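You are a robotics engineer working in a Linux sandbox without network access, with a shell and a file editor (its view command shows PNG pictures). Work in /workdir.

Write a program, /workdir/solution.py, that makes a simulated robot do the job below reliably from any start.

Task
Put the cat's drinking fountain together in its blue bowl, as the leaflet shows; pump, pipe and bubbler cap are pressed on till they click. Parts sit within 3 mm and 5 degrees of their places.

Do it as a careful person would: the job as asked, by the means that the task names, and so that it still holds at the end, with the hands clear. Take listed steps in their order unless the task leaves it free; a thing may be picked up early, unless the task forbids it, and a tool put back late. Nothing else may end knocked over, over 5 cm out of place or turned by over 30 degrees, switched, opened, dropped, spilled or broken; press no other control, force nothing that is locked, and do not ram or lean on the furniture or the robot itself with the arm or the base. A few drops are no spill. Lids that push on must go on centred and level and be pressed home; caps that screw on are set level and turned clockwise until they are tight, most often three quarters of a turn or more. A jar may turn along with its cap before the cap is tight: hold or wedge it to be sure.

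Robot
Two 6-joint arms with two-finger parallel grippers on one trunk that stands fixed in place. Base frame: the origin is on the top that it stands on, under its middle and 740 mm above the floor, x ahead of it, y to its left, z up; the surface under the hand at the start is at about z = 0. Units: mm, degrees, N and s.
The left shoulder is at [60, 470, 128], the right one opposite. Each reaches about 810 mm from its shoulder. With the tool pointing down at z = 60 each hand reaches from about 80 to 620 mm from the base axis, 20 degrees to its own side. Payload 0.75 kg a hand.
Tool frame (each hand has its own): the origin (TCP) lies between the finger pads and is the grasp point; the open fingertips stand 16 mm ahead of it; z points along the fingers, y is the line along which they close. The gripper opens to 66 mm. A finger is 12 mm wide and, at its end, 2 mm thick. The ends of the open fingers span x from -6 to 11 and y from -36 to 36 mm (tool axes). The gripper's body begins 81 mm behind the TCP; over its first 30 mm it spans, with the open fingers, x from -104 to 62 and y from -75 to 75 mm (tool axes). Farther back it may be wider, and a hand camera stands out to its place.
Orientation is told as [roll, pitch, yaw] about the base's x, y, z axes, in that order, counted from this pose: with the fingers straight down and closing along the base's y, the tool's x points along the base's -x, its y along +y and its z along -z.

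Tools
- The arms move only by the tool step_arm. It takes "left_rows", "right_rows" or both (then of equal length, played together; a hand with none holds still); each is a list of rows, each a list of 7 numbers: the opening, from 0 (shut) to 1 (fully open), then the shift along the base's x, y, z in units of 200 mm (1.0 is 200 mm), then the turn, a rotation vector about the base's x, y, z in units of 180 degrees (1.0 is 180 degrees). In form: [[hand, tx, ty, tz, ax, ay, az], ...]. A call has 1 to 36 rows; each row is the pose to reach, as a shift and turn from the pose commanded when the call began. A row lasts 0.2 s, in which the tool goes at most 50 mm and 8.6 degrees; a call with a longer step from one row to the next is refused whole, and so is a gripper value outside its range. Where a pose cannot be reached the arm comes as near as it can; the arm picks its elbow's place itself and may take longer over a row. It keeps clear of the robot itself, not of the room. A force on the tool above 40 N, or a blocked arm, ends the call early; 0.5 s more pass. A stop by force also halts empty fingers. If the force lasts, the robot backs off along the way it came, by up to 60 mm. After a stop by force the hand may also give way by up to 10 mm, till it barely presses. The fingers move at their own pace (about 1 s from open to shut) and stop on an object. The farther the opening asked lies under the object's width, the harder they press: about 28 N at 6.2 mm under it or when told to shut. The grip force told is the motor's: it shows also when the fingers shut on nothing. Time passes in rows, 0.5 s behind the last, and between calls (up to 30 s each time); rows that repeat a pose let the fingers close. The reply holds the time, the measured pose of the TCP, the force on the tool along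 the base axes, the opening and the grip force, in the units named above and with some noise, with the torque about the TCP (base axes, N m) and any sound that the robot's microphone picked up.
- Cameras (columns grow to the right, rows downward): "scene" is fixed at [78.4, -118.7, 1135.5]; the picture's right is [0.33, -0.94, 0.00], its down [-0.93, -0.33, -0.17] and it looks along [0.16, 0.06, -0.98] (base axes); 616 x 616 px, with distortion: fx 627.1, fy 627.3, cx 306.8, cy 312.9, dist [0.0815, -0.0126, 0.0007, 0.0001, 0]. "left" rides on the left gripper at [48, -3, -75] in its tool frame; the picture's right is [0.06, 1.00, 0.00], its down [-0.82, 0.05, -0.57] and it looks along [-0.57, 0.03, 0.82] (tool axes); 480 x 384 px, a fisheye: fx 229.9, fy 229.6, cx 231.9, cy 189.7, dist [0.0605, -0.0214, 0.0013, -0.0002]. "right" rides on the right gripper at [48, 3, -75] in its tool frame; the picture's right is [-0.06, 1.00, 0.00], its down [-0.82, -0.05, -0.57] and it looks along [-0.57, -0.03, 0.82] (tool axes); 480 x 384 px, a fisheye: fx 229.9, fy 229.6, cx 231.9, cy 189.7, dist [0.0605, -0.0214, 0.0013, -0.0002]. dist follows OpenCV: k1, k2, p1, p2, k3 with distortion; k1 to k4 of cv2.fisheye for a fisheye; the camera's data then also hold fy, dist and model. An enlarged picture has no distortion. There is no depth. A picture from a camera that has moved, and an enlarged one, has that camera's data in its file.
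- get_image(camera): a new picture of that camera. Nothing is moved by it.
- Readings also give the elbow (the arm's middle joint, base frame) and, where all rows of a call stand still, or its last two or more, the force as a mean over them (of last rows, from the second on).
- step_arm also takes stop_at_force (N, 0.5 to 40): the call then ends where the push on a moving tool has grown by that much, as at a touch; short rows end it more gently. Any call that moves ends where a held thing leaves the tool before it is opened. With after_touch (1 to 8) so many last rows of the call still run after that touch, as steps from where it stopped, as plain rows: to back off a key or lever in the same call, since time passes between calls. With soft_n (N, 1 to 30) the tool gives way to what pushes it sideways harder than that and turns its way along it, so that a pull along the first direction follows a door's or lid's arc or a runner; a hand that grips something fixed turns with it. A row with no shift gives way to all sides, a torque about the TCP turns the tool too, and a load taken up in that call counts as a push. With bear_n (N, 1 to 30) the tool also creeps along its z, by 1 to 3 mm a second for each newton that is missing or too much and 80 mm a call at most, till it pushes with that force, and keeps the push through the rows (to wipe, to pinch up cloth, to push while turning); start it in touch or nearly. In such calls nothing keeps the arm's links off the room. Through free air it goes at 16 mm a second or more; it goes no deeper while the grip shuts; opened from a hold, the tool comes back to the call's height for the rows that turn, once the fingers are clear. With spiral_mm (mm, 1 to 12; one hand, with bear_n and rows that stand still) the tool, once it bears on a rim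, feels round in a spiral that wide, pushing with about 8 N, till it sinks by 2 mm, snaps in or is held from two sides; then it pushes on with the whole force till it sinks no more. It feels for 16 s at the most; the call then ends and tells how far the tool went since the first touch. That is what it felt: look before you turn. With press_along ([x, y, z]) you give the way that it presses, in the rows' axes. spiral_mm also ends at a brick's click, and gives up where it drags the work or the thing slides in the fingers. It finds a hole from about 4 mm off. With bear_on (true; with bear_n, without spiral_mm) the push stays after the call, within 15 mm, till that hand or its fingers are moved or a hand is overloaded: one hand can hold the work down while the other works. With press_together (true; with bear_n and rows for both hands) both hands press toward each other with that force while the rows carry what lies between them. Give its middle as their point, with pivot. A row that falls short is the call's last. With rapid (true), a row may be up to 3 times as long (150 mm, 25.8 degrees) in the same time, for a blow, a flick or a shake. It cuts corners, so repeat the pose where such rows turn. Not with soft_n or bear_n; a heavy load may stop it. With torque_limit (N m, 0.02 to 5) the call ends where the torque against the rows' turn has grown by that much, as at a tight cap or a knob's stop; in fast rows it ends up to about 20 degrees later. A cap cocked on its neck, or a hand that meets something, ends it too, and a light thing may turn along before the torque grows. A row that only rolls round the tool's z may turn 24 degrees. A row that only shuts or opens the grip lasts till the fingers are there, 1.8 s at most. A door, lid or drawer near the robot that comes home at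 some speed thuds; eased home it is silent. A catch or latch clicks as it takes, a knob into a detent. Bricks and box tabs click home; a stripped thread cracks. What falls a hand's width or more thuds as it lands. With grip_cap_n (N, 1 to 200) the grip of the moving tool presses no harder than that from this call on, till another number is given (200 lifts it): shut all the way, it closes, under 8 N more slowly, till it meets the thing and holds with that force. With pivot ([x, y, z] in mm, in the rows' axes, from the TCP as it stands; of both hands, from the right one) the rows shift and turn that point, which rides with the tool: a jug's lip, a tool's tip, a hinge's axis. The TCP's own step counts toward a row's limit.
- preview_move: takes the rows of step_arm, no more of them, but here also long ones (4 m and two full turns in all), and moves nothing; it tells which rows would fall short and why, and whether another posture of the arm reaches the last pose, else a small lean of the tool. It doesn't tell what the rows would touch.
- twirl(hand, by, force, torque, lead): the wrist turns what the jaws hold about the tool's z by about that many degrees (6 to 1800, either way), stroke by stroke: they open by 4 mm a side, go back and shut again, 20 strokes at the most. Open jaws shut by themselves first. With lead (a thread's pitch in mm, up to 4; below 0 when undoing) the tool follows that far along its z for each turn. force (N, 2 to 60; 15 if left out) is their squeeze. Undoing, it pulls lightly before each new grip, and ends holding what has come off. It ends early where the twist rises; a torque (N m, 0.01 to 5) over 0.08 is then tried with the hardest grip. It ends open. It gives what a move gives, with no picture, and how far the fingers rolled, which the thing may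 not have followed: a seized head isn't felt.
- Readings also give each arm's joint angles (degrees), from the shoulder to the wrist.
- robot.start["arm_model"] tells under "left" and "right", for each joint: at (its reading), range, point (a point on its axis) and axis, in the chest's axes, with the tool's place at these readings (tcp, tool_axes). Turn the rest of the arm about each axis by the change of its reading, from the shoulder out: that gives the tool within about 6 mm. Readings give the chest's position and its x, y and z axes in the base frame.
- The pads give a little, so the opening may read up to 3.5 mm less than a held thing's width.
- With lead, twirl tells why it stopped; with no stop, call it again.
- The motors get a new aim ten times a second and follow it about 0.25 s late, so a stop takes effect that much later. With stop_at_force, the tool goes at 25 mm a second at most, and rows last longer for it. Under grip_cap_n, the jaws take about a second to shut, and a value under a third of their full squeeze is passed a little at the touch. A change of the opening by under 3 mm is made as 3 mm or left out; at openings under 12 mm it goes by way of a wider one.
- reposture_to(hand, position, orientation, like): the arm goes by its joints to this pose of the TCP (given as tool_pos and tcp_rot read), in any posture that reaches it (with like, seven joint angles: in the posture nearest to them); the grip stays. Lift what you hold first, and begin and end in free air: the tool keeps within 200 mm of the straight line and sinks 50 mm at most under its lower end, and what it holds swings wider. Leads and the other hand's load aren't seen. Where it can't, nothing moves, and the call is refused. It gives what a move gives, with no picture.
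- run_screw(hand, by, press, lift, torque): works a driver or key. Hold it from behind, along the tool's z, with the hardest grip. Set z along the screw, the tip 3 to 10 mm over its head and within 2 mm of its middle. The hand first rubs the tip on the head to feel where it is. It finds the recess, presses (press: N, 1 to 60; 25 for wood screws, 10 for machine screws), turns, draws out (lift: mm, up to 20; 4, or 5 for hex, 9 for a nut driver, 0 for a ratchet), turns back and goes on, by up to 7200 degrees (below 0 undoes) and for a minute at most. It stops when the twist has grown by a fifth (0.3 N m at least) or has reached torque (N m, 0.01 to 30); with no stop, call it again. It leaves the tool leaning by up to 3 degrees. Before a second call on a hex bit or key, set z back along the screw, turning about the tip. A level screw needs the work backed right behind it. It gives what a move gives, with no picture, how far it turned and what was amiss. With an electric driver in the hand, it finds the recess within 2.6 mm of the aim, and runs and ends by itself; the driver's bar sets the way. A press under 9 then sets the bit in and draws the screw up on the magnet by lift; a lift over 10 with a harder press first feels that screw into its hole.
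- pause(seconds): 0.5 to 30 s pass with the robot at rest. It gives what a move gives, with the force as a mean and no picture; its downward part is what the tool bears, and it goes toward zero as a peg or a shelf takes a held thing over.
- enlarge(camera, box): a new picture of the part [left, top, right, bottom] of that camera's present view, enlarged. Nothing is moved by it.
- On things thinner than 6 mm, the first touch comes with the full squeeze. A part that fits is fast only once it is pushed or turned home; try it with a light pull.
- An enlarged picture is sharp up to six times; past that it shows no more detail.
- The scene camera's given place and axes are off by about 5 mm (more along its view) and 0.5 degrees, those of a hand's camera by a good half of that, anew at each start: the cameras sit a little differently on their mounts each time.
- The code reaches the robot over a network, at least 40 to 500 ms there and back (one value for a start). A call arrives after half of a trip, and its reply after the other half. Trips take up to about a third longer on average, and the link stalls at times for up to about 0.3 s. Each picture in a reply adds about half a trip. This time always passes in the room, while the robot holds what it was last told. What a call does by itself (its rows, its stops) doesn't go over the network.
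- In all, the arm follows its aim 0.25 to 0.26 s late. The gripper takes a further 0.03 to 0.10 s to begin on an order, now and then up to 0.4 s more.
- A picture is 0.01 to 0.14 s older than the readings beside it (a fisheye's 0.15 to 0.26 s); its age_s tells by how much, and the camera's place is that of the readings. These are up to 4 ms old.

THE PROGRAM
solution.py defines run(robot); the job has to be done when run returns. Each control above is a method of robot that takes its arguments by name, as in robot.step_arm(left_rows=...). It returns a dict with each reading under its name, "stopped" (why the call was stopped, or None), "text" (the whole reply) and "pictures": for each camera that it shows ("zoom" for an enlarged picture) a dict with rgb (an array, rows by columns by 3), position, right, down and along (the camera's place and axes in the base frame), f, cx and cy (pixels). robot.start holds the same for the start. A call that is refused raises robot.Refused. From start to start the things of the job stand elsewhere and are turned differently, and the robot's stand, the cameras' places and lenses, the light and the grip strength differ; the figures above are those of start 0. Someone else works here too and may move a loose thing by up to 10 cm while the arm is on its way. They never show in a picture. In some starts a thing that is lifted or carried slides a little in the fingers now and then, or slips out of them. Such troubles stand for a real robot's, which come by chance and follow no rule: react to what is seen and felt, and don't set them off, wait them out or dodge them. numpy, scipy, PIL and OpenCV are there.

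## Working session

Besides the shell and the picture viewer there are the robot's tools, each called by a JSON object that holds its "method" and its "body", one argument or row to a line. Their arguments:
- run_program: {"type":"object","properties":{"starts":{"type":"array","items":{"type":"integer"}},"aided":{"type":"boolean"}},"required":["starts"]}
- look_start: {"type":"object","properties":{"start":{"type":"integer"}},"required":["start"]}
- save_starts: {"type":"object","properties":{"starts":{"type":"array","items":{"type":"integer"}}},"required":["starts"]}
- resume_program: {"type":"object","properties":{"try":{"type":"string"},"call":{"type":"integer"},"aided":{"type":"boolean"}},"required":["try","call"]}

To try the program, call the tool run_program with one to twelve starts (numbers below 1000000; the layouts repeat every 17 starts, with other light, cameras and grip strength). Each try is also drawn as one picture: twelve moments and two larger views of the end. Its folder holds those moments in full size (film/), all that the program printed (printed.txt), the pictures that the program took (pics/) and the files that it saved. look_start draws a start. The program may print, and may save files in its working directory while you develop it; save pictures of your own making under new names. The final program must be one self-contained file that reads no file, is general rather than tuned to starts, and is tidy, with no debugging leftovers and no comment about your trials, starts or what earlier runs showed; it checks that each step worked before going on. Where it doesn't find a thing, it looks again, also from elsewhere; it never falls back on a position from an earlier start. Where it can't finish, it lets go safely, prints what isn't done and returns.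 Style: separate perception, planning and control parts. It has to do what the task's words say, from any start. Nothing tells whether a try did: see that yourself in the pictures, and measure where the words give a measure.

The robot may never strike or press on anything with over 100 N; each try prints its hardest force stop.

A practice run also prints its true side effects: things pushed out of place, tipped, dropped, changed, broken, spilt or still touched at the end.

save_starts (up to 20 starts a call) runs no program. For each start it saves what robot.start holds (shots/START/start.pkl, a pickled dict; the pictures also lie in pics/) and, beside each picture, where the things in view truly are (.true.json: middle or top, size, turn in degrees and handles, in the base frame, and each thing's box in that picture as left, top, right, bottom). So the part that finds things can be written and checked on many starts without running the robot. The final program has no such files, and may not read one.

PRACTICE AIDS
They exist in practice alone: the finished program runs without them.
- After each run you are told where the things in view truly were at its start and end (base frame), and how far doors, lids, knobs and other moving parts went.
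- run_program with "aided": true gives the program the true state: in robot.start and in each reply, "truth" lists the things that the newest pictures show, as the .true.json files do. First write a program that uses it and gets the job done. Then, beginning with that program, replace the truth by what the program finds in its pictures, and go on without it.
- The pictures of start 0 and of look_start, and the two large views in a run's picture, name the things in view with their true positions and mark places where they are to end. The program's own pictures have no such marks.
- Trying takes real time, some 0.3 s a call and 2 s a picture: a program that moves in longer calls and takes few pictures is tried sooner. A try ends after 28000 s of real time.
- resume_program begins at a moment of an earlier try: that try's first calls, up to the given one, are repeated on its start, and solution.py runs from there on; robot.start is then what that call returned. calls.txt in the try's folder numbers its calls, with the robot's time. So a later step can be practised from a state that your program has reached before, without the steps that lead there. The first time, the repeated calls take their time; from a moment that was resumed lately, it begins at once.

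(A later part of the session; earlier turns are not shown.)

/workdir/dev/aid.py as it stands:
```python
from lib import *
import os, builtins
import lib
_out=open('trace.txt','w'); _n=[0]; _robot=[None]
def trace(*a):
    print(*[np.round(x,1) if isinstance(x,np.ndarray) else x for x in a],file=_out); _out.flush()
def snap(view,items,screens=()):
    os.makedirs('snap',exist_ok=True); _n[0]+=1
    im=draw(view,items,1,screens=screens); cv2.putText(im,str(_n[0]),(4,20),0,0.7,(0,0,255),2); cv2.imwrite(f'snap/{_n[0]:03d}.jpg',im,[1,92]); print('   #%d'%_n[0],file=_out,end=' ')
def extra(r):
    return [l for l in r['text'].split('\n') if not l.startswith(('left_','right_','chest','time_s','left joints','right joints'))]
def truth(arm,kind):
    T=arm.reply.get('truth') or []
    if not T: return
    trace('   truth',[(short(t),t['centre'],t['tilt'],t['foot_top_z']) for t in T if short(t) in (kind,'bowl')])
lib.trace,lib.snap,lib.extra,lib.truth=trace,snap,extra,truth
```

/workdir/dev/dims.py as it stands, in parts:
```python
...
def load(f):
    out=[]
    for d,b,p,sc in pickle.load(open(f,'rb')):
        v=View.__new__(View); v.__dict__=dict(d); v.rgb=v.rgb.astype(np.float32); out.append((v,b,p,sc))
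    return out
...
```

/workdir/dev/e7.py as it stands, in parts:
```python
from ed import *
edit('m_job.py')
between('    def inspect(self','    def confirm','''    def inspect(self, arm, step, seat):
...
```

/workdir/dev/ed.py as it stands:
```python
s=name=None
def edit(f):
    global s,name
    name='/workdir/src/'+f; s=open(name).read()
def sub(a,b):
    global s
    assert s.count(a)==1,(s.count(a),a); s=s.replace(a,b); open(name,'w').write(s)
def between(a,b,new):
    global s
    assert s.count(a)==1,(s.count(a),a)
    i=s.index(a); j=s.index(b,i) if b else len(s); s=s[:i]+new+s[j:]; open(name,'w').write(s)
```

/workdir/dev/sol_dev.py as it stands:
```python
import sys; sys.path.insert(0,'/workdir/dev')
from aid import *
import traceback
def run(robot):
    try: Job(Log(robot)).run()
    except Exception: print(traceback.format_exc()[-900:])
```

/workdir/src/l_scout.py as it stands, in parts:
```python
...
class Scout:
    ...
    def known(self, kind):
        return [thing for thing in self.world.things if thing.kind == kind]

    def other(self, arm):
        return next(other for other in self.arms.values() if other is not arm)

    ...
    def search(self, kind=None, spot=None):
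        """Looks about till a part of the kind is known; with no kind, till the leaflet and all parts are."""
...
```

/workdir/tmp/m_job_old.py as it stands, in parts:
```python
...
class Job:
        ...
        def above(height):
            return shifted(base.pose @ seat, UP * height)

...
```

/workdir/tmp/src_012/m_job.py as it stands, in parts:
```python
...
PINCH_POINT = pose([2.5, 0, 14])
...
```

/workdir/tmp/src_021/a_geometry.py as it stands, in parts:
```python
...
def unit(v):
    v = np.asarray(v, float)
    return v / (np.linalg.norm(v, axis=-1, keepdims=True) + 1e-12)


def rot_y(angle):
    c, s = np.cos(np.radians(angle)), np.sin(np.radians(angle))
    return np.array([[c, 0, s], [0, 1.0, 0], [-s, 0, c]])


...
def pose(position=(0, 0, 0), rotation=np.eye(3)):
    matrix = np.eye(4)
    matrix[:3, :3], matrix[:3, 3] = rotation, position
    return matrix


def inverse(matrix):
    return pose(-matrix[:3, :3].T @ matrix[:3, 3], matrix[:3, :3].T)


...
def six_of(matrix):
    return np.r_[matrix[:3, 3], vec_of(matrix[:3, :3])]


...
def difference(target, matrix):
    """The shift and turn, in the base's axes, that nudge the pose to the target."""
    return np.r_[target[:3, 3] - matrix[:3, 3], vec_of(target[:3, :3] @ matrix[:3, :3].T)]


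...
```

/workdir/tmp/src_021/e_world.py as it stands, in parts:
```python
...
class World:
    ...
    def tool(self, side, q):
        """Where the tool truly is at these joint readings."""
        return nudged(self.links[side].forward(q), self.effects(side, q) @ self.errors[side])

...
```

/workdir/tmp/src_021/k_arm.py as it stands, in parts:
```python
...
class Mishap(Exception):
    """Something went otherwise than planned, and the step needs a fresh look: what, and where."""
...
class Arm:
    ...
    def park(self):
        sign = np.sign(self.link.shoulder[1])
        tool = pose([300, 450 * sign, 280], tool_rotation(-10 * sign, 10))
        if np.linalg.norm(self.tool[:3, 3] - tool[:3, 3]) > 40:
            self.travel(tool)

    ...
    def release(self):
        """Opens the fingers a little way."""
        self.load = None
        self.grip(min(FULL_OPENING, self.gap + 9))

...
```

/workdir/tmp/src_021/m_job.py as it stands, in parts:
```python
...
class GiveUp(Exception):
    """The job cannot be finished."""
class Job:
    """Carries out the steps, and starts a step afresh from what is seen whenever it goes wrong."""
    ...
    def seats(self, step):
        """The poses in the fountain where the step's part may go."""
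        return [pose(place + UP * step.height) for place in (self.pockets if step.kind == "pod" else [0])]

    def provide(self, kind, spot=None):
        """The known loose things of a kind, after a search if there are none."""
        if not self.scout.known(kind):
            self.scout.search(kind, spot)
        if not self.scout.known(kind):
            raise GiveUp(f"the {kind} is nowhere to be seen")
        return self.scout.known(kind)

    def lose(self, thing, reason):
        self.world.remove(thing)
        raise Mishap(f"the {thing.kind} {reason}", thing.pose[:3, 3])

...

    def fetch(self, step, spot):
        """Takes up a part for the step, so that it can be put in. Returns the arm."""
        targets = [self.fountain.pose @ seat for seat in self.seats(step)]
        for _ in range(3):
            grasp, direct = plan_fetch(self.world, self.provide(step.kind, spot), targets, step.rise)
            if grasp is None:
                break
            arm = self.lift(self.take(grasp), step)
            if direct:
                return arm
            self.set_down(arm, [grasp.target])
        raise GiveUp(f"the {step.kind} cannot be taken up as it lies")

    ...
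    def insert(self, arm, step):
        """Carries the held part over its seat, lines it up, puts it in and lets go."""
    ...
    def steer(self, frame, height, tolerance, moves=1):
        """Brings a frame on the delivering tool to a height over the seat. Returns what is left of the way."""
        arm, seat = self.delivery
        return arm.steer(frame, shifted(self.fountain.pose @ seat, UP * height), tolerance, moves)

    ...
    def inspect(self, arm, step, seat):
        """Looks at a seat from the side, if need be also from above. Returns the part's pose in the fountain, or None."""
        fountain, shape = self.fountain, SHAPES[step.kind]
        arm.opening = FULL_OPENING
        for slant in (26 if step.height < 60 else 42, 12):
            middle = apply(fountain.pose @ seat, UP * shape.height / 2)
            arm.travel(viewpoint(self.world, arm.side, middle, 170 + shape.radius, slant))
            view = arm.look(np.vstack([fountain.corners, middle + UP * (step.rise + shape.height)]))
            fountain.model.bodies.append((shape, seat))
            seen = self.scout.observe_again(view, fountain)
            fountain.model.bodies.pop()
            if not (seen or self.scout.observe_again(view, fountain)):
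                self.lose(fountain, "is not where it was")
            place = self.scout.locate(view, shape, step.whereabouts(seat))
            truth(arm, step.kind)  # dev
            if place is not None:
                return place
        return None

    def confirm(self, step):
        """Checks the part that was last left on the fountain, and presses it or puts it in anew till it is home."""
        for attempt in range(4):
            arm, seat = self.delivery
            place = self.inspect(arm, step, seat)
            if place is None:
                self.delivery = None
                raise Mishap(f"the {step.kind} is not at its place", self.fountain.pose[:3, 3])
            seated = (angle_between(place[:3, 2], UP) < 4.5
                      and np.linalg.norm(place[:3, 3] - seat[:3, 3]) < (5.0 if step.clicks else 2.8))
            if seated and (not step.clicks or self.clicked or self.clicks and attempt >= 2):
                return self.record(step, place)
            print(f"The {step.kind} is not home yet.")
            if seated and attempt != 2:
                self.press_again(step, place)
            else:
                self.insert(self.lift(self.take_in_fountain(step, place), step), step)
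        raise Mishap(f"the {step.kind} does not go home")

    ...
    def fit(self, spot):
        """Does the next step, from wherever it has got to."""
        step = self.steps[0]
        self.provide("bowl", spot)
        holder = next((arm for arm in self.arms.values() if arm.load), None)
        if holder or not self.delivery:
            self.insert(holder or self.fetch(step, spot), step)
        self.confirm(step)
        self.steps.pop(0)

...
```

```bash
cd /workdir/dev && python - <<'E'
from ed import *
edit('m_job.py')
between('    def provide(self','    def lose(self','''    def find(self, kind, spot):
        """Tells whether a loose thing of a kind is known, after a search if none is."""
        if not self.scout.known(kind):
            self.scout.search(kind, spot)
        return bool(self.scout.known(kind))

''')
sub('def fetch(self, step, spot):','def fetch(self, step):')
sub('self.provide(step.kind, spot), targets','self.scout.known(step.kind), targets')
sub('"""Looks at a seat from the side, if need be also from above. Returns the part\'s pose in the fountain, or None."""',
    '"""Looks at a seat from the side, if need be from above. Returns the part\'s pose in the fountain, or None."""')
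sub('''    def confirm(self, step):
''','''    def find_fallen(self, step):
        """Looks in the fountain for a part that is nowhere on the table."""
        arm = min(self.arms.values(), key=lambda arm: np.linalg.norm(arm.link.shoulder - self.fountain.pose[:3, 3]))
        seat = self.seats(step)[0]
        self.scout.other(arm).park()
        if self.inspect(arm, step, seat) is None:
            raise GiveUp(f"the {step.kind} is nowhere to be seen")
        self.delivery = arm, seat

    def confirm(self, step):
''')
between('''        self.provide("bowl", spot)''','''        self.confirm(step)
        self.steps.pop''','''        if not self.find("bowl", spot):
            raise GiveUp("the bowl is nowhere to be seen")
        holder = next((arm for arm in self.arms.values() if arm.load), None)
        if not (holder or self.delivery or self.find(step.kind, spot)):
            self.find_fallen(step)
        if holder or not self.delivery:
            self.insert(holder or self.fetch(step), step)
''')
E
cat > sol_fall.py <<'E'
import sys; sys.path.insert(0,'/workdir/dev')
from aid import *
import traceback
class Faulty(Job):
    done=[]; count=0
    def lift(self,arm,step):
        if step.kind=='pipe' and 'swing' not in self.done:
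            self.done.append('swing'); P=arm.load.pose; s=1 if P[0,2]>0 else -1
            arm.load.pose=PINCH_POINT@pose(rotation=rot_y(-40*s))@inverse(PINCH_POINT)@P@pose(UP*8); trace('FAKE SWING',six_of(P))
            Job.lift(self,arm,step); trace('AFTER',difference(arm.load.pose,P)); return arm
        return Job.lift(self,arm,step)
    def enter(self,arm,step):
        if step.kind in self.done or step.kind not in ('pump','pod','ring','cup','cap') or step.kind=='pod' and len(self.pockets)>1: return Job.enter(self,arm,step)
        self.done.append(step.kind); load=arm.load
        rng=np.random.default_rng(int(arm.reply['time_s']*10))
        off=unit([*rng.normal(size=2),0])*rng.uniform(42,52)
        arm.steer(load.pose,pose(self.fountain.pose[:3,3]+off+UP*(step.height+step.rise+25),(arm.tool@load.pose)[:3,:3]),ROUGH,2)
        trace('FAULT',step.kind); arm.release(); self.delivery=None; raise Mishap('dropped '+step.kind,arm.tool[:3,3])
def run(robot):
    try: Faulty(Log(robot)).run()
    except Exception: print(traceback.format_exc()[-900:])
E
cp sol_fall.py ../solution.py; grep -n provide ../src/*.py
```

```text
(no output)
```

{"method": "run_program", "body": {
  "starts": [55,62],
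  "aided": true
}}

```text
start 55: the program ran to its end; ended at 1669 s after 943 calls; force stops 0; side effects: none; picture: runs/025_start55/film.png
truly, at the start (base frame, mm): fountain bowl middle [305.0, 30.0, 40.0], turned -90.0 degrees; foam sleeve middle [378.0, 217.0, 13.0], turned -137.0 degrees; filter tray middle [248.0, 369.0, 12.0], turned -100.0 degrees; filter pod middle [260.0, -109.0, 9.0], turned 90.0 degrees; filter pod middle [134.0, 58.0, 9.0], turned 15.0 degrees; filter pod middle [369.0, -136.0, 9.0], turned -140.0 degrees; drinking dish middle [353.0, -378.0, 10.0], turned -105.0 degrees; seal ring middle [234.0, 183.0, 5.0], turned -105.0 degrees; spill cup middle [454.0, -180.0, 10.0], turned -70.0 degrees; water pump middle [151.0, 177.0, 24.0], turned -136.0 degrees; riser pipe middle [492.0, 419.0, 11.0], turned -69.0 degrees; bubbler cap middle [567.0, -205.0, 12.0], turned -39.0 degrees; leaflet middle [573.0, 100.0, 133.0], turned -91.0 degrees
truly, at the end (base frame, mm): fountain bowl middle [305.0, 30.0, 40.0], turned -90.0 degrees; drinking dish middle [305.0, 31.0, 85.0], turned -48.0 degrees; seal ring middle [305.0, 30.0, 100.0], turned -52.0 degrees; spill cup middle [305.0, 30.0, 115.0], turned -47.0 degrees; riser pipe middle [305.0, 30.0, 87.0], turned -149.0 degrees; bubbler cap middle [112.0, -87.0, 16.0], turned -53.0 degrees
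Looking again: dropped pump.
The pump is not home yet.
Looking again: the sleeve left the fingers.
Looking again: dropped pod.
The pod is not home yet.
Looking again: dropped ring.
The ring is not home yet.
Looking again: dropped cup.
The cup is not home yet.
Looking again: dropped cap.
The cap is not home yet.
Looking again: the cap is not where it was.
The cap is not home yet.
Looking again: the cap is not where it was.
The cap is not home yet.
Looking again: the cap is not where it was.
The cap is not home yet.
Looking again: the cap is not where it was.
The cap is not home yet.
Looking again: the cap is not where it was.
The cap is not home yet.
Looking again: the cap is not where it was.
The cap is not home yet.
Stopping: the cap is not where it was. Not done: cap.

start 62: the program ran to its end; ended at 1550 s after 827 calls; force stops 0; side effects: none; picture: runs/025_start62/film.png
truly, at the start (base frame, mm): fountain bowl middle [248.0, 80.0, 40.0], turned -90.0 degrees; foam sleeve middle [52.0, 156.0, 13.0], turned 2.0 degrees; filter tray middle [313.0, 422.0, 12.0], turned -103.0 degrees; filter pod middle [100.0, 58.0, 9.0], turned -88.0 degrees; filter pod middle [267.0, -61.0, 9.0], turned -20.0 degrees; filter pod middle [529.0, -201.0, 9.0], turned -45.0 degrees; drinking dish middle [133.0, -230.0, 10.0], turned 134.0 degrees; seal ring middle [303.0, 248.0, 5.0], turned 124.0 degrees; spill cup middle [382.0, -175.0, 10.0], turned -82.0 degrees; water pump middle [185.0, 223.0, 24.0], turned 135.0 degrees; riser pipe middle [404.0, 101.0, 11.0], turned 105.0 degrees; bubbler cap middle [453.0, -195.0, 12.0], turned 22.0 degrees; leaflet middle [553.0, 73.0, 133.0], turned -92.0 degrees
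truly, at the end (base frame, mm): fountain bowl middle [212.0, 84.0, 40.0], turned -88.0 degrees; drinking dish middle [212.0, 85.0, 85.0], turned 90.0 degrees; seal ring middle [211.0, 85.0, 100.0], turned 98.0 degrees; spill cup middle [211.0, 84.0, 115.0], turned -69.0 degrees; riser pipe middle [212.0, 84.0, 87.0], turned -146.0 degrees; bubbler cap middle [212.0, 84.0, 134.0], turned 96.0 degrees
Looking again: dropped pump.
The pump is not home yet.
Looking again: dropped pod.
Looking again: dropped ring.
The ring is not home yet.
Looking again: dropped cup.
The cup is not home yet.
Looking again: dropped cap.
The cap is not home yet.
The fountain is put together.
```

```bash
cd /workdir && grep -n -e "FAKE" -e AFTER -A3 runs/025_*/trace.txt | cut -c1-170 | head -24; grep -n -e FAULT -e "=====" -e '!!' -e MISHAP -e inspect -e "truth" runs/025_start62/trace.txt | cut -c1-190 | head -40
```

```text
runs/025_start55/trace.txt:499:FAKE SWING [ -16.3   -0.3    9.1 -127.3    0.9 -126.1]
runs/025_start55/trace.txt-500-   #284    #285 load pipe 0.77 0.77 3 145 [ -5.   11.8  -4.5 -37.4 -14.1   0.2] 16.8
runs/025_start55/trace.txt:501:AFTER [ 1.1  0.4 -0.8  0.  -0.1  0.5]
runs/025_start55/trace.txt-502-travel left 2 [ 0.7 -2.3 -0.3 -0.   0.  -0.6]
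runs/025_start55/trace.txt-503-set down [ 2.  -0.3 -1.   0.2  0.4  0.6]
runs/025_start55/trace.txt-504-   #286 fit pipe 0.77 259 [0.7 1.9 0.  0.  0.3 0.1] [520.1 429.4  12.3]
--
runs/025_start62/trace.txt:447:FAKE SWING [-63.3   1.4  42.5 151.3   0.2  94.9]
runs/025_start62/trace.txt-448-   #252    #253 load pipe 0.70 0.70 3 138 [  6.5 -27.  -37.7  38.3  11.   -1.2] 16.8
runs/025_start62/trace.txt:449:AFTER [ 0.1 -1.6 -0.4  0.5 -0.2  1.1]
runs/025_start62/trace.txt-450-travel left 3 [-2.4 -1.3 -0.9  0.2  0.3 -0.2]
runs/025_start62/trace.txt-451-travel left 3 [-2.1 -1.4  0.   0.5  0.1 -0.3]
runs/025_start62/trace.txt-452-   #254 load pipe 0.80 0.81 1 164 [-0.3 -0.2  0.4  0.1 -0.   0. ] 16.8
81:===== pump left 0 0.0 37.5
93:FAULT pump
94:MISHAP ('dropped pump', array([231.65, 120.02,  70.35]))
339:   #226 inspect 0.58 2 [-14.5  37.5   7.6  -5.5  -2.1   0. ]
340:   truth [('bowl', [248.0, 80.0, 40.0], 0, [0.0, 80.0]), ('pump', [233.0, 120.0, 35.0], 10, [6.0, 64.0])]
374:   #228 inspect 0.59 2 [-14.6  37.6   7.5  -5.3  -1.8   0. ]
375:   truth [('bowl', [248.0, 80.0, 40.0], 0, [0.0, 80.0]), ('pump', [233.0, 120.0, 35.0], 10, [6.0, 64.0])]
376:===== pump left -18 4.8 242.0
390:   truth [('bowl', [248.0, 80.0, 40.0], 0, [0.0, 80.0]), ('pump', [249.0, 79.0, 41.0], 3, [16.0, 66.0])]
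394:   !! left None snap 42.6
402:   #239 inspect 0.77 0 [-0.2  0.3  9.1 -0.3 -0.1 15. ]
403:   truth [('bowl', [248.0, 80.0, 40.0], 0, [0.0, 80.0]), ('pump', [248.0, 80.0, 32.0], 0, [8.0, 56.0])]
404:===== sleeve left 0 0.0 290.8
426:   truth [('bowl', [248.0, 80.0, 40.0], 0, [0.0, 80.0]), ('sleeve', [249.0, 80.0, 60.0], 0, [47.0, 73.0])]
437:   #249 inspect 0.92 0 [ 0.2  0.2 14.2 -0.2  0.  15. ]
438:   truth [('bowl', [248.0, 80.0, 40.0], 0, [0.0, 80.0]), ('sleeve', [249.0, 80.0, 27.0], 0, [14.0, 40.0])]
439:===== pipe left -63 1.0 338.1
457:   truth [('bowl', [248.0, 80.0, 40.0], 0, [0.0, 80.0]), ('pipe', [249.0, 79.0, 103.0], 1, [58.0, 148.0])]
461:   !! left None snap 16.8
469:   #259 inspect 0.87 0 [-0.2  0.4 43.5 -0.3 -0.  30. ]
470:   truth [('bowl', [248.0, 80.0, 40.0], 0, [0.0, 80.0]), ('pipe', [248.0, 80.0, 87.0], 0, [42.0, 132.0])]
471:===== tray left 0 0.0 384.8
489:   truth [('bowl', [248.0, 80.0, 40.0], 0, [0.0, 80.0]), ('tray', [249.0, 82.0, 148.0], 1, [135.0, 161.0])]
497:   #270 inspect 0.74 0 [ 0.  -0.  49.9 -0.1 -0.  -0. ]
498:   truth [('bowl', [248.0, 80.0, 40.0], 0, [0.0, 80.0]), ('tray', [248.0, 80.0, 62.0], 0, [50.0, 74.0])]
499:===== pod right 6 1.8 434.1
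516:   truth [('bowl', [248.0, 80.0, 40.0], 0, [0.0, 80.0]), ('pod', [100.0, 58.0, 9.0], 0, [0.0, 17.0]), ('pod', [225.0, 39.0, 70.0], 1, [61.0, 79.0]), ('pod', [529.0, -201.0, 9.0], 0, [0.0
524:   #279 inspect 0.80 0 [-23.6 -40.   53.3  -0.2  -0.2   0. ]
525:   truth [('bowl', [249.0, 80.0, 40.0], 0, [0.0, 80.0]), ('pod', [100.0, 58.0, 9.0], 0, [0.0, 17.0]), ('pod', [224.0, 42.0, 62.0], 0, [53.0, 70.0]), ('pod', [529.0, -201.0, 9.0], 0, [0.0
526:===== pod left 0 2.0 479.1
543:   truth [('bowl', [249.0, 80.0, 40.0], 0, [0.0, 80.0]), ('pod', [226.0, 122.0, 71.0], 1, [62.0, 80.0]), ('pod', [224.0, 42.0, 62.0], 0, [53.0, 70.0]), ('pod', [529.0, -201.0, 9.0], 0, [
551:   #288 inspect 0.86 0 [-23.1  40.2  53.5   0.    0.3 -90. ]
552:   truth [('bowl', [249.0, 80.0, 40.0], 0, [0.0, 80.0]), ('pod', [227.0, 121.0, 62.0], 0, [53.0, 70.0]), ('pod', [223.0, 41.0, 62.0], 0, [53.0, 70.0]), ('pod', [529.0, -201.0, 9.0], 0, [
553:===== pod right -24 5.0 524.0
564:FAULT pod
565:MISHAP ('dropped pod', array([193.32,  94.79, 107.04]))
719:   #395 inspect 0.85 0 [46.6 -0.6 53.6  0.1 -0.1  0. ]
720:   truth [('bowl', [212.0, 84.0, 40.0], 0, [0.0, 80.0]), ('pod', [190.0, 125.0, 62.0], 0, [53.0, 70.0]), ('pod', [189.0, 45.0, 62.0], 0, [53.0, 70.0]), ('pod', [260.0, 85.0, 62.0], 0, [5
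726:   #397 inspect 0.86 0 [46.7 -0.4 53.5 -0.  -0.1  0. ]
727:   truth [('bowl', [212.0, 84.0, 40.0], 0, [0.0, 80.0]), ('pod', [190.0, 125.0, 62.0], 0, [53.0, 70.0]), ('pod', [189.0, 45.0, 62.0], 0, [53.0, 70.0]), ('pod', [260.0, 85.0, 62.0], 0, [5
```

```bash
cd /workdir && awk '/FAULT cap/{p=1} p' runs/025_start55/trace.txt | grep -v -e travel -e 'fit bowl' | cut -c1-130 | awk '!/locate/ || $4>0.4' | head -30
```

```text
FAULT cap
   !! right None thud 39.8
MISHAP ('dropped cap', array([264.24,  13.25, 179.44]))
   #561 fit cap 0.24 104 [2.8 1.8 1.  0.1 0.  0. ] [107.4 -94.    1. ]
   #564 fit cap 0.25 103 [ 1.6 -1.  -2.3 -0.  -0.  -0. ] [ 106.7 -100.4   -2.3]
   #567 fit pipe 0.21 75 [ 7.  12.4 15.1  0.3 -0.3  4.6] [119.8 -70.4  27.3]
   #568 fit cap 0.29 41 [1.5 0.6 0.1 0.1 0.1 0. ] [105.3 -94.3   0.1]
   #569 fit cap 0.28 41 [ 0.1  1.6  1.6  0.1  0.1 -0. ] [109.4 -92.9   1.6]
   #571 fit pipe 0.13 199 [ 2.9 -4.1 -1.9  2.  -1.4 -0. ] [114.7 -98.   -1.9]
   #572 fit cap 0.20 97 [ 0.4  0.6 -1.   0.1 -0.3 -0. ] [109.2 -85.6  -1. ]
   #574 fit cap 0.30 53 [ 1.2 -2.8  2.9  0.3 -0.   0. ] [ 103.1 -100.8    2.9]
   #576 fit pipe 0.12 229 [-5.3  2.9 -2.2 -0.5  1.5 -0. ] [109.6 -88.7  -2.2]
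   #577 fit cap 0.23 106 [-2.5  1.3 -1.  -0.   0.1 -0. ] [105.1 -85.5  -1. ]
   #578 fit cap 0.29 41 [ 0.3 -2.6  4.1 -0.1 -0.1  0. ] [104.7 -85.9   4.1]
   #579 fit cap 0.27 38 [-0.7  1.7 -0.5 -0.  -0.  -0. ] [104.8 -79.4  -0.5]
   #581 fit pipe 0.18 74 [ 5.6 11.6 14.4 -0.2  0.1  4.7] [119.9 -70.8  26.6]
   #582 fit cap 0.27 41 [ 1.2  0.4 -0.2 -0.1  0.2  0. ] [105.3 -94.4  -0.2]
   #583 fit cap 0.25 41 [ 0.2  1.3  1.1 -0.   0.2  0. ] [109.7 -93.6   1.1]
   #585 fit pipe 0.21 205 [-0.7  1.6  5.1  1.2 -3.7 -0. ] [111.4 -90.8   5.1]
   #586 fit cap 0.20 97 [-1.7 -1.   1.3 -0.  -0.3 -0. ] [109.1 -85.9   1.3]
   #588 fit cap 0.27 53 [4.  1.8 6.4 0.1 0.  0. ] [105.6 -96.3   6.4]
   #590 fit pipe 0.14 229 [-7.5  6.5 -3.9 -0.2  1.2 -0. ] [109.2 -85.5  -3.9]
   #591 fit cap 0.25 108 [-3.3  1.5 -2.   0.   0.   0. ] [104.4 -84.9  -2. ]
   #592 fit cap 0.27 41 [-2.7  3.1 -2.9  0.1  0.1 -0. ] [100.4 -81.4  -2.9]
   #593 fit cap 0.29 38 [-0.7  2.9 -2.  -0.1 -0.  -0. ] [104.3 -77.6  -2. ]
     locate 1 10 0.45 103 [  1.9   6.3 124.6 -23.3  13.4   0.7]
     locate 1 11 0.50 99 [  3.2   6.2 124.6 -27.9   1.4  -0.4]
   #595 inspect 0.50 2 [  3.2   6.2 124.6 -27.9   1.4  -0.4]
   truth [('bowl', [305.0, 30.0, 40.0], 0, [0.0, 80.0]), ('cap', [112.0, -87.0, 16.0], 90, [-1.0, 33.0])]
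     locate 1 10 0.45 103 [  2.2   6.1 124.4 -24.6  13.    1. ]
```

```bash
cd /workdir && sed -n 553,720p runs/025_start62/trace.txt | grep -e travel -e 'fit bowl' -e FAULT -e MISHAP -e truth -e FOUND | cut -c1-130 | head -34
```

```text
travel left 2 [-0.9 -0.2 -0.3  0.2  0.3 -0.1]
travel right 2 [-0.7  0.1  1.1 -0.1 -0.   0.3]
travel right 3 [ 0.8  0.4  1.5 -0.  -0.4 -0.1]
travel right 3 [ 0.4  0.4  1.5 -0.4 -0.1  0.2]
FAULT pod
MISHAP ('dropped pod', array([193.32,  94.79, 107.04]))
travel right 2 [-1.9  1.4  0.8 -0.5 -0.1  0.5]
travel left 2 [-0.1  1.7  3.5 -0.6 -0.3 -0.2]
   #292 fit bowl 0.18 893 [ 0.6  1.  -0.1  0.  -0.   0. ] [248.8  84.7  -0. ]
   #297 fit bowl 0.53 1981 [ 2.6 -0.2  0.7  0.2 -0.4  0.1] [213.2  87.6   0.7]
   #298 fit bowl 0.53 1981 [  2.6  -0.2   0.6   0.2  -0.3 -19.9] [213.2  87.5   0.6]
   #299 fit bowl 0.32 1960 [ 2.5 -0.3  0.8  0.1 -0.4 11.7] [213.1  87.5   0.8]
   #300 fit bowl 0.32 1957 [ 2.5 -0.3  0.8  0.2 -0.4 -1.6] [213.1  87.5   0.8]
   #301 fit bowl 0.32 1952 [  2.5  -0.2   0.8   0.2  -0.4 -10.9] [213.1  87.5   0.8]
   #302 fit bowl 0.54 1979 [ 2.7 -0.2  0.7  0.1 -0.4 20.2] [213.3  87.6   0.7]
   #303 fit bowl 0.54 1979 [ 2.7 -0.2  0.7  0.2 -0.4  0.2] [213.3  87.6   0.7]
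   #304 fit bowl 0.54 1979 [  2.7  -0.2   0.8   0.3  -0.4 -19.8] [213.3  87.6   0.8]
   #305 fit bowl 0.32 1959 [ 2.5 -0.3  0.8  0.1 -0.4 10.8] [213.1  87.5   0.8]
   #306 fit bowl 0.32 1951 [ 2.5 -0.3  0.7  0.2 -0.4 -4.7] [213.1  87.5   0.7]
   #307 fit bowl 0.31 1959 [  2.5  -0.3   0.7   0.2  -0.4 -12.2] [213.1  87.5   0.7]
   #308 fit bowl 0.54 1981 [ 2.1 -0.3  0.9  0.   0.3 20.2] [212.7  87.4   0.9]
   #309 fit bowl 0.53 1980 [ 2.1 -0.3  1.   0.   0.4  0.2] [212.7  87.5   1. ]
   #310 fit bowl 0.53 1979 [  2.6  -0.2   0.8   0.2  -0.3 -19.9] [213.3  87.5   0.8]
   #311 fit bowl 0.32 2003 [ 2.5 -0.3  0.8  0.1 -0.4 15.5] [213.1  87.5   0.8]
   #312 fit bowl 0.31 2003 [ 2.5 -0.3  0.7  0.2 -0.4 -4.4] [213.1  87.5   0.7]
   #313 fit bowl 0.30 2003 [  2.5  -0.3   0.8   0.2  -0.4 -10.9] [213.1  87.5   0.8]
   #314 fit bowl 0.45 1983 [ 2.4 -0.4  0.7  0.1 -0.4 18.8] [213.1  87.4   0.7]
FOUND bowl True [213.2  87.4   0.1]
travel left 2 [0.4 0.4 0.7 0.  0.2 0.6]
travel right 2 [-1.7 -1.1  0.6 -0.1  0.1  0.3]
   #317 fit bowl 0.55 906 [-0.7 -0.3 -0.3 -0.4 -0.  -0.2] [212.4  87.2  -0.2]
travel right 2 [ 1.2 -0.5  0.  -0.  -0.2 -0.7]
travel left 2 [-0.2 -0.3 -0.   0.2 -0.2 -0.5]
   #321 fit bowl 0.59 769 [-0.6 -0.3 -0.3  0.2  0.2 -0.1] [212.4  87.1  -0.3]
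```

```bash
cd /workdir && cp dev/sol_dev.py solution.py
```

```text
(no output)
```

{"method": "run_program", "body": {
  "starts": [3000,3001,3002,3003,3004,3005,3006,3007,3008,3009,3010,3011],
  "aided": true
}}

```text
start 3000: the program ran to its end; ended at 603 s after 369 calls; force stops 0; side effects: none; picture: runs/026_start3000/film.png
truly, at the start (base frame, mm): fountain bowl middle [337.0, -42.0, 40.0], turned -87.0 degrees; foam sleeve middle [322.0, 129.0, 13.0], turned -128.0 degrees; filter tray middle [299.0, 363.0, 12.0], turned -16.0 degrees; filter pod middle [182.0, -79.0, 9.0], turned 100.0 degrees; filter pod middle [164.0, -12.0, 9.0], turned 102.0 degrees; filter pod middle [275.0, -183.0, 9.0], turned 128.0 degrees; drinking dish middle [245.0, -364.0, 10.0], turned 122.0 degrees; seal ring middle [377.0, 224.0, 5.0], turned -21.0 degrees; spill cup middle [446.0, -188.0, 10.0], turned 22.0 degrees; water pump middle [219.0, 155.0, 24.0], turned 35.0 degrees; riser pipe middle [588.0, 250.0, 11.0], turned 84.0 degrees; bubbler cap middle [422.0, -392.0, 12.0], turned -34.0 degrees; leaflet middle [614.0, -40.0, 133.0], turned -92.0 degrees
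truly, at the end (base frame, mm): fountain bowl middle [337.0, -42.0, 40.0], turned -87.0 degrees; foam sleeve middle [337.0, -42.0, 27.0], turned -151.0 degrees; filter tray middle [338.0, -41.0, 62.0], turned -15.0 degrees; drinking dish middle [337.0, -41.0, 85.0], turned 138.0 degrees; seal ring middle [337.0, -41.0, 100.0], turned -71.0 degrees; spill cup middle [337.0, -42.0, 115.0], turned 52.0 degrees; water pump middle [337.0, -42.0, 32.0], turned 33.0 degrees; riser pipe middle [337.0, -42.0, 87.0], turned -177.0 degrees; bubbler cap middle [337.0, -42.0, 134.0], turned 13.0 degrees
The fountain is put together.

start 3001: the program ran to its end; ended at 671 s after 402 calls; force stops 0; side effects: none; picture: runs/026_start3001/film.png
truly, at the start (base frame, mm): fountain bowl middle [305.0, 30.0, 40.0], turned -90.0 degrees; foam sleeve middle [100.0, 93.0, 13.0], turned -30.0 degrees; filter tray middle [172.0, 287.0, 12.0], turned -1.0 degrees; filter pod middle [87.0, -70.0, 9.0], turned 108.0 degrees; filter pod middle [160.0, -21.0, 9.0], turned 125.0 degrees; filter pod middle [303.0, 164.0, 9.0], turned -119.0 degrees; drinking dish middle [310.0, -187.0, 10.0], turned 88.0 degrees; seal ring middle [422.0, 183.0, 5.0], turned 85.0 degrees; spill cup middle [564.0, -243.0, 10.0], turned 49.0 degrees; water pump middle [381.0, 291.0, 24.0], turned 151.0 degrees; riser pipe middle [475.0, 391.0, 11.0], turned -30.0 degrees; bubbler cap middle [529.0, -346.0, 12.0], turned -114.0 degrees; leaflet middle [597.0, 64.0, 133.0], turned -100.0 degrees
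truly, at the end (base frame, mm): fountain bowl middle [305.0, 30.0, 40.0], turned -90.0 degrees; filter tray middle [305.0, 31.0, 62.0], turned 104.0 degrees; filter pod middle [273.0, 64.0, 62.0], turned -107.0 degrees; drinking dish middle [305.0, 30.0, 85.0], turned 71.0 degrees; seal ring middle [305.0, 30.0, 100.0], turned 71.0 degrees; spill cup middle [305.0, 29.0, 115.0], turned 79.0 degrees; water pump middle [305.0, 30.0, 32.0], turned 117.0 degrees; riser pipe middle [305.0, 30.0, 87.0], turned 27.0 degrees; bubbler cap middle [305.0, 30.0, 134.0], turned -67.0 degrees
Looking again: the cup is not where it was.
The fountain is put together.

start 3002: the program ran to its end; ended at 640 s after 401 calls; force stops 0; side effects: none; picture: runs/026_start3002/film.png
truly, at the start (base frame, mm): fountain bowl middle [255.0, -20.0, 40.0], turned -90.0 degrees; foam sleeve middle [95.0, 78.0, 13.0], turned 167.0 degrees; filter tray middle [206.0, 298.0, 12.0], turned -115.0 degrees; filter pod middle [124.0, -183.0, 9.0], turned 42.0 degrees; filter pod middle [340.0, 131.0, 9.0], turned -2.0 degrees; filter pod middle [111.0, -57.0, 9.0], turned -154.0 degrees; drinking dish middle [226.0, -383.0, 10.0], turned 179.0 degrees; seal ring middle [382.0, -23.0, 5.0], turned 42.0 degrees; spill cup middle [395.0, -427.0, 10.0], turned 100.0 degrees; water pump middle [463.0, 351.0, 24.0], turned -50.0 degrees; riser pipe middle [219.0, 135.0, 11.0], turned 27.0 degrees; bubbler cap middle [238.0, -239.0, 12.0], turned 16.0 degrees; leaflet middle [543.0, 18.0, 133.0], turned -89.0 degrees
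truly, at the end (base frame, mm): fountain bowl middle [255.0, -20.0, 40.0], turned -90.0 degrees; foam sleeve middle [254.0, -20.0, 27.0], turned -94.0 degrees; filter tray middle [255.0, -21.0, 62.0], turned -91.0 degrees; filter pod middle [278.0, -61.0, 62.0], turned 72.0 degrees; filter pod middle [280.0, 19.0, 62.0], turned -64.0 degrees; filter pod middle [208.0, -19.0, 62.0], turned -127.0 degrees; drinking dish middle [254.0, -20.0, 85.0], turned -52.0 degrees; seal ring middle [255.0, -20.0, 100.0], turned -65.0 degrees; spill cup middle [254.0, -20.0, 115.0], turned 176.0 degrees; water pump middle [255.0, -20.0, 32.0], turned -141.0 degrees; riser pipe middle [255.0, -20.0, 87.0], turned 27.0 degrees; bubbler cap middle [255.0, -20.0, 134.0], turned 46.0 degrees
Looking again: the sleeve is not where it was.
Looking again: the pod could not be reached.
Looking again: the dish left the fingers.
The fountain is put together.

start 3003: the program ran to its end; ended at 608 s after 386 calls; force stops 0; side effects: none; picture: runs/026_start3003/film.png
truly, at the start (base frame, mm): fountain bowl middle [248.0, 80.0, 40.0], turned -90.0 degrees; foam sleeve middle [52.0, 156.0, 13.0], turned 2.0 degrees; filter tray middle [313.0, 422.0, 12.0], turned -103.0 degrees; filter pod middle [100.0, 58.0, 9.0], turned -88.0 degrees; filter pod middle [267.0, -61.0, 9.0], turned -20.0 degrees; filter pod middle [529.0, -201.0, 9.0], turned -45.0 degrees; drinking dish middle [133.0, -230.0, 10.0], turned 134.0 degrees; seal ring middle [303.0, 248.0, 5.0], turned 124.0 degrees; spill cup middle [382.0, -175.0, 10.0], turned -82.0 degrees; water pump middle [185.0, 223.0, 24.0], turned 135.0 degrees; riser pipe middle [404.0, 101.0, 11.0], turned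 105.0 degrees; bubbler cap middle [453.0, -195.0, 12.0], turned 22.0 degrees; leaflet middle [553.0, 73.0, 133.0], turned -92.0 degrees
truly, at the end (base frame, mm): fountain bowl middle [249.0, 79.0, 40.0], turned -90.0 degrees; foam sleeve middle [249.0, 79.0, 27.0], turned 6.0 degrees; filter tray middle [249.0, 80.0, 62.0], turned -151.0 degrees; filter pod middle [296.0, 80.0, 62.0], turned -136.0 degrees; drinking dish middle [249.0, 80.0, 85.0], turned 88.0 degrees; seal ring middle [248.0, 80.0, 100.0], turned 84.0 degrees; spill cup middle [249.0, 80.0, 115.0], turned -53.0 degrees; water pump middle [249.0, 79.0, 32.0], turned 119.0 degrees; riser pipe middle [249.0, 79.0, 87.0], turned 27.0 degrees; bubbler cap middle [249.0, 79.0, 134.0], turned 82.0 degrees
Looking again: the pump is not where it was.
The fountain is put together.

start 3004: the program ran to its end; ended at 686 s after 398 calls; force stops 0; side effects: none; picture: runs/026_start3004/film.png
truly, at the start (base frame, mm): fountain bowl middle [305.0, 30.0, 40.0], turned -90.0 degrees; foam sleeve middle [183.0, 185.0, 13.0], turned 93.0 degrees; filter tray middle [343.0, 338.0, 12.0], turned 81.0 degrees; filter pod middle [175.0, -163.0, 9.0], turned -111.0 degrees; filter pod middle [268.0, -166.0, 9.0], turned -87.0 degrees; filter pod middle [338.0, -117.0, 9.0], turned 119.0 degrees; drinking dish middle [236.0, -328.0, 10.0], turned -163.0 degrees; seal ring middle [487.0, 258.0, 5.0], turned -88.0 degrees; spill cup middle [424.0, -421.0, 10.0], turned 112.0 degrees; water pump middle [111.0, 51.0, 24.0], turned -94.0 degrees; riser pipe middle [432.0, 26.0, 11.0], turned 89.0 degrees; bubbler cap middle [412.0, -327.0, 12.0], turned -125.0 degrees; leaflet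 middle [572.0, -71.0, 133.0], turned -92.0 degrees
truly, at the end (base frame, mm): fountain bowl middle [305.0, 30.0, 40.0], turned -90.0 degrees; foam sleeve middle [306.0, 30.0, 27.0], turned 95.0 degrees; filter tray middle [305.0, 31.0, 62.0], turned 46.0 degrees; drinking dish middle [305.0, 31.0, 85.0], turned -177.0 degrees; seal ring middle [305.0, 30.0, 100.0], turned -115.0 degrees; spill cup middle [305.0, 31.0, 115.0], turned -172.0 degrees; riser pipe middle [305.0, 30.0, 87.0], turned 51.0 degrees; bubbler cap middle [305.0, 30.0, 134.0], turned -108.0 degrees
Looking again: the pipe left the fingers.
The pipe is not home yet.
Looking again: the ring left the fingers.
The fountain is put together.

start 3005: the program ran to its end; ended at 800 s after 466 calls; force stops 0; side effects: none; picture: runs/026_start3005/film.png
truly, at the start (base frame, mm): fountain bowl middle [360.0, -11.0, 40.0], turned -94.0 degrees; foam sleeve middle [261.0, 185.0, 13.0], turned -126.0 degrees; filter tray middle [207.0, 350.0, 12.0], turned -89.0 degrees; filter pod middle [202.0, 47.0, 9.0], turned 77.0 degrees; filter pod middle [169.0, -81.0, 9.0], turned 138.0 degrees; filter pod middle [481.0, -381.0, 9.0], turned -86.0 degrees; drinking dish middle [286.0, -290.0, 10.0], turned -112.0 degrees; seal ring middle [357.0, 145.0, 5.0], turned -21.0 degrees; spill cup middle [451.0, -230.0, 10.0], turned -85.0 degrees; water pump middle [117.0, -5.0, 24.0], turned 67.0 degrees; riser pipe middle [459.0, 255.0, 11.0], turned -93.0 degrees; bubbler cap middle [563.0, -251.0, 12.0], turned 113.0 degrees; leaflet middle [595.0, 29.0, 133.0], turned -91.0 degrees
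truly, at the end (base frame, mm): fountain bowl middle [361.0, -11.0, 40.0], turned -94.0 degrees; foam sleeve middle [360.0, -12.0, 27.0], turned -112.0 degrees; filter tray middle [361.0, -10.0, 62.0], turned -29.0 degrees; filter pod middle [338.0, 29.0, 62.0], turned 94.0 degrees; drinking dish middle [361.0, -10.0, 85.0], turned -95.0 degrees; seal ring middle [361.0, -11.0, 100.0], turned 130.0 degrees; spill cup middle [360.0, -11.0, 115.0], turned -50.0 degrees; riser pipe middle [361.0, -11.0, 87.0], turned -179.0 degrees; bubbler cap middle [361.0, -11.0, 134.0], turned 116.0 degrees
Looking again: the ring did not find its way in.
Looking again: the ring did not find its way in.
The fountain is put together.

start 3006: the program ran to its end; ended at 681 s after 398 calls; force stops 0; side effects: none; picture: runs/026_start3006/film.png
truly, at the start (base frame, mm): fountain bowl middle [305.0, 80.0, 40.0], turned -90.0 degrees; foam sleeve middle [408.0, 223.0, 13.0], turned -172.0 degrees; filter tray middle [264.0, 389.0, 12.0], turned 153.0 degrees; filter pod middle [236.0, -52.0, 9.0], turned 20.0 degrees; filter pod middle [128.0, 99.0, 9.0], turned 86.0 degrees; filter pod middle [448.0, -286.0, 9.0], turned 104.0 degrees; drinking dish middle [272.0, -317.0, 10.0], turned 35.0 degrees; seal ring middle [407.0, 410.0, 5.0], turned -99.0 degrees; spill cup middle [388.0, -118.0, 10.0], turned -83.0 degrees; water pump middle [128.0, 183.0, 24.0], turned 43.0 degrees; riser pipe middle [222.0, 205.0, 11.0], turned -179.0 degrees; bubbler cap middle [452.0, -212.0, 12.0], turned -153.0 degrees; leaflet middle [572.0, 165.0, 133.0], turned -89.0 degrees
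truly, at the end (base frame, mm): fountain bowl middle [305.0, 80.0, 40.0], turned -90.0 degrees; foam sleeve middle [305.0, 79.0, 27.0], turned 164.0 degrees; filter tray middle [305.0, 81.0, 62.0], turned 121.0 degrees; filter pod middle [306.0, 34.0, 62.0], turned 136.0 degrees; drinking dish middle [305.0, 81.0, 85.0], turned 22.0 degrees; seal ring middle [306.0, 80.0, 100.0], turned -166.0 degrees; spill cup middle [305.0, 80.0, 115.0], turned -49.0 degrees; riser pipe middle [305.0, 80.0, 87.0], turned -134.0 degrees; bubbler cap middle [305.0, 80.0, 134.0], turned -151.0 degrees; leaflet middle [572.0, 165.0, 133.0], turned -89.0 degrees
The fountain is put together.

start 3007: the program ran to its end; ended at 752 s after 415 calls; force stops 0; side effects: none; picture: runs/026_start3007/film.png
truly, at the start (base frame, mm): fountain bowl middle [347.0, 24.0, 40.0], turned -93.0 degrees; foam sleeve middle [188.0, 158.0, 13.0], turned 169.0 degrees; filter tray middle [225.0, 362.0, 12.0], turned 102.0 degrees; filter pod middle [204.0, 74.0, 9.0], turned 160.0 degrees; filter pod middle [103.0, 74.0, 9.0], turned -43.0 degrees; filter pod middle [363.0, -177.0, 9.0], turned 180.0 degrees; drinking dish middle [118.0, -179.0, 10.0], turned -169.0 degrees; seal ring middle [374.0, 200.0, 5.0], turned -35.0 degrees; spill cup middle [494.0, -345.0, 10.0], turned -99.0 degrees; water pump middle [433.0, 321.0, 24.0], turned 61.0 degrees; riser pipe middle [291.0, 189.0, 11.0], turned -59.0 degrees; bubbler cap middle [419.0, -126.0, 12.0], turned -106.0 degrees; leaflet middle [624.0, 74.0, 133.0], turned -104.0 degrees
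truly, at the end (base frame, mm): fountain bowl middle [347.0, 24.0, 40.0], turned -93.0 degrees; filter tray middle [348.0, 24.0, 62.0], turned 73.0 degrees; filter pod middle [393.0, 11.0, 62.0], turned 98.0 degrees; filter pod middle [338.0, 69.0, 62.0], turned -1.0 degrees; drinking dish middle [348.0, 25.0, 85.0], turned -155.0 degrees; seal ring middle [348.0, 25.0, 100.0], turned -47.0 degrees; spill cup middle [348.0, 24.0, 115.0], turned -55.0 degrees; riser pipe middle [347.0, 24.0, 87.0], turned 58.0 degrees; bubbler cap middle [347.0, 24.0, 134.0], turned -92.0 degrees
Looking again: the tray left the fingers.
Looking again: the arm was held up on its way.
The fountain is put together.

start 3008: the program ran to its end; ended at 593 s after 383 calls; force stops 0; side effects: none; picture: runs/026_start3008/film.png
truly, at the start (base frame, mm): fountain bowl middle [319.0, 40.0, 40.0], turned -97.0 degrees; foam sleeve middle [137.0, 26.0, 13.0], turned 72.0 degrees; filter tray middle [311.0, 438.0, 12.0], turned -118.0 degrees; filter pod middle [244.0, -108.0, 9.0], turned -10.0 degrees; filter pod middle [189.0, 279.0, 9.0], turned -148.0 degrees; filter pod middle [311.0, -109.0, 9.0], turned -63.0 degrees; drinking dish middle [308.0, -259.0, 10.0], turned 2.0 degrees; seal ring middle [378.0, 272.0, 5.0], turned 6.0 degrees; spill cup middle [497.0, -272.0, 10.0], turned 15.0 degrees; water pump middle [258.0, 239.0, 24.0], turned -78.0 degrees; riser pipe middle [543.0, 361.0, 11.0], turned -126.0 degrees; bubbler cap middle [402.0, -121.0, 12.0], turned 111.0 degrees; leaflet middle [574.0, 52.0, 133.0], turned -91.0 degrees
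truly, at the end (base frame, mm): fountain bowl middle [319.0, 40.0, 40.0], turned -97.0 degrees; filter tray middle [319.0, 41.0, 62.0], turned -163.0 degrees; filter pod middle [306.0, 85.0, 62.0], turned -147.0 degrees; drinking dish middle [318.0, 40.0, 85.0], turned -12.0 degrees; seal ring middle [319.0, 41.0, 100.0], turned -11.0 degrees; spill cup middle [318.0, 40.0, 115.0], turned 45.0 degrees; water pump middle [319.0, 40.0, 32.0], turned -94.0 degrees; riser pipe middle [319.0, 40.0, 87.0], turned -162.0 degrees; bubbler cap middle [319.0, 40.0, 134.0], turned 128.0 degrees
The fountain is put together.

start 3009: the program ran to its end; ended at 593 s after 354 calls; force stops 0; side effects: none; picture: runs/026_start3009/film.png
truly, at the start (base frame, mm): fountain bowl middle [309.0, -8.0, 40.0], turned -1.0 degrees; foam sleeve middle [103.0, 91.0, 13.0], turned 89.0 degrees; filter tray middle [221.0, 360.0, 12.0], turned -175.0 degrees; filter pod middle [196.0, -155.0, 9.0], turned 98.0 degrees; filter pod middle [182.0, 43.0, 9.0], turned -168.0 degrees; filter pod middle [450.0, -90.0, 9.0], turned 67.0 degrees; drinking dish middle [399.0, -338.0, 10.0], turned -88.0 degrees; seal ring middle [415.0, 176.0, 5.0], turned -77.0 degrees; spill cup middle [641.0, -314.0, 10.0], turned 92.0 degrees; water pump middle [266.0, 154.0, 24.0], turned -53.0 degrees; riser pipe middle [477.0, 323.0, 11.0], turned -141.0 degrees; bubbler cap middle [255.0, -160.0, 12.0], turned 3.0 degrees; leaflet middle [618.0, 5.0, 133.0], turned -88.0 degrees
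truly, at the end (base frame, mm): fountain bowl middle [309.0, -8.0, 40.0], turned -1.0 degrees; foam sleeve middle [309.0, -7.0, 27.0], turned 119.0 degrees; filter tray middle [310.0, -9.0, 62.0], turned 177.0 degrees; filter pod middle [312.0, 37.0, 62.0], turned 175.0 degrees; filter pod middle [349.0, -35.0, 62.0], turned 124.0 degrees; drinking dish middle [310.0, -8.0, 85.0], turned -45.0 degrees; seal ring middle [309.0, -8.0, 100.0], turned -98.0 degrees; spill cup middle [310.0, -8.0, 115.0], turned 135.0 degrees; water pump middle [309.0, -8.0, 32.0], turned -54.0 degrees; riser pipe middle [309.0, -8.0, 87.0], turned -164.0 degrees; bubbler cap middle [309.0, -8.0, 134.0], turned 0.0 degrees
The fountain is put together.

start 3010: the program ran to its end; ended at 575 s after 372 calls; force stops 0; side effects: none; picture: runs/026_start3010/film.png
truly, at the start (base frame, mm): fountain bowl middle [300.0, 40.0, 40.0], turned -93.0 degrees; foam sleeve middle [320.0, 181.0, 13.0], turned -88.0 degrees; filter tray middle [235.0, 433.0, 12.0], turned 2.0 degrees; filter pod middle [141.0, -203.0, 9.0], turned 109.0 degrees; filter pod middle [151.0, -1.0, 9.0], turned 177.0 degrees; filter pod middle [452.0, -130.0, 9.0], turned 114.0 degrees; drinking dish middle [332.0, -289.0, 10.0], turned -93.0 degrees; seal ring middle [444.0, 87.0, 5.0], turned 54.0 degrees; spill cup middle [482.0, -378.0, 10.0], turned 9.0 degrees; water pump middle [219.0, 257.0, 24.0], turned -1.0 degrees; riser pipe middle [322.0, -79.0, 11.0], turned 175.0 degrees; bubbler cap middle [463.0, -257.0, 12.0], turned 73.0 degrees; leaflet middle [617.0, 4.0, 133.0], turned -97.0 degrees
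truly, at the end (base frame, mm): fountain bowl middle [300.0, 40.0, 40.0], turned -93.0 degrees; foam sleeve middle [300.0, 40.0, 27.0], turned -79.0 degrees; filter tray middle [300.0, 39.0, 62.0], turned 59.0 degrees; filter pod middle [341.0, 15.0, 62.0], turned -169.0 degrees; drinking dish middle [300.0, 39.0, 85.0], turned -17.0 degrees; seal ring middle [300.0, 40.0, 100.0], turned 115.0 degrees; spill cup middle [300.0, 40.0, 115.0], turned 68.0 degrees; water pump middle [300.0, 40.0, 32.0], turned -1.0 degrees; riser pipe middle [300.0, 40.0, 87.0], turned -30.0 degrees; bubbler cap middle [300.0, 40.0, 134.0], turned 103.0 degrees
The fountain is put together.

start 3011: the program ran to its end; ended at 682 s after 401 calls; force stops 0; side effects: none; picture: runs/026_start3011/film.png
truly, at the start (base frame, mm): fountain bowl middle [369.0, 63.0, 40.0], turned -90.0 degrees; foam sleeve middle [99.0, -3.0, 13.0], turned 35.0 degrees; filter tray middle [350.0, 409.0, 12.0], turned 14.0 degrees; filter pod middle [158.0, -190.0, 9.0], turned 89.0 degrees; filter pod middle [235.0, 72.0, 9.0], turned 49.0 degrees; filter pod middle [459.0, -72.0, 9.0], turned 154.0 degrees; drinking dish middle [290.0, -381.0, 10.0], turned 159.0 degrees; seal ring middle [363.0, -72.0, 5.0], turned -180.0 degrees; spill cup middle [322.0, -175.0, 10.0], turned -167.0 degrees; water pump middle [193.0, -124.0, 24.0], turned -71.0 degrees; riser pipe middle [522.0, 288.0, 11.0], turned 48.0 degrees; bubbler cap middle [471.0, -360.0, 12.0], turned 138.0 degrees; leaflet middle [623.0, -2.0, 133.0], turned -87.0 degrees
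truly, at the end (base frame, mm): fountain bowl middle [369.0, 63.0, 40.0], turned -90.0 degrees; filter tray middle [369.0, 62.0, 62.0], turned -14.0 degrees; filter pod middle [336.0, 94.0, 62.0], turned 6.0 degrees; filter pod middle [414.0, 74.0, 62.0], turned 124.0 degrees; drinking dish middle [368.0, 63.0, 85.0], turned 98.0 degrees; seal ring middle [369.0, 63.0, 100.0], turned 165.0 degrees; spill cup middle [368.0, 62.0, 115.0], turned 164.0 degrees; riser pipe middle [369.0, 63.0, 87.0], turned -149.0 degrees; bubbler cap middle [369.0, 63.0, 134.0], turned -131.0 degrees
The fountain is put together.
```

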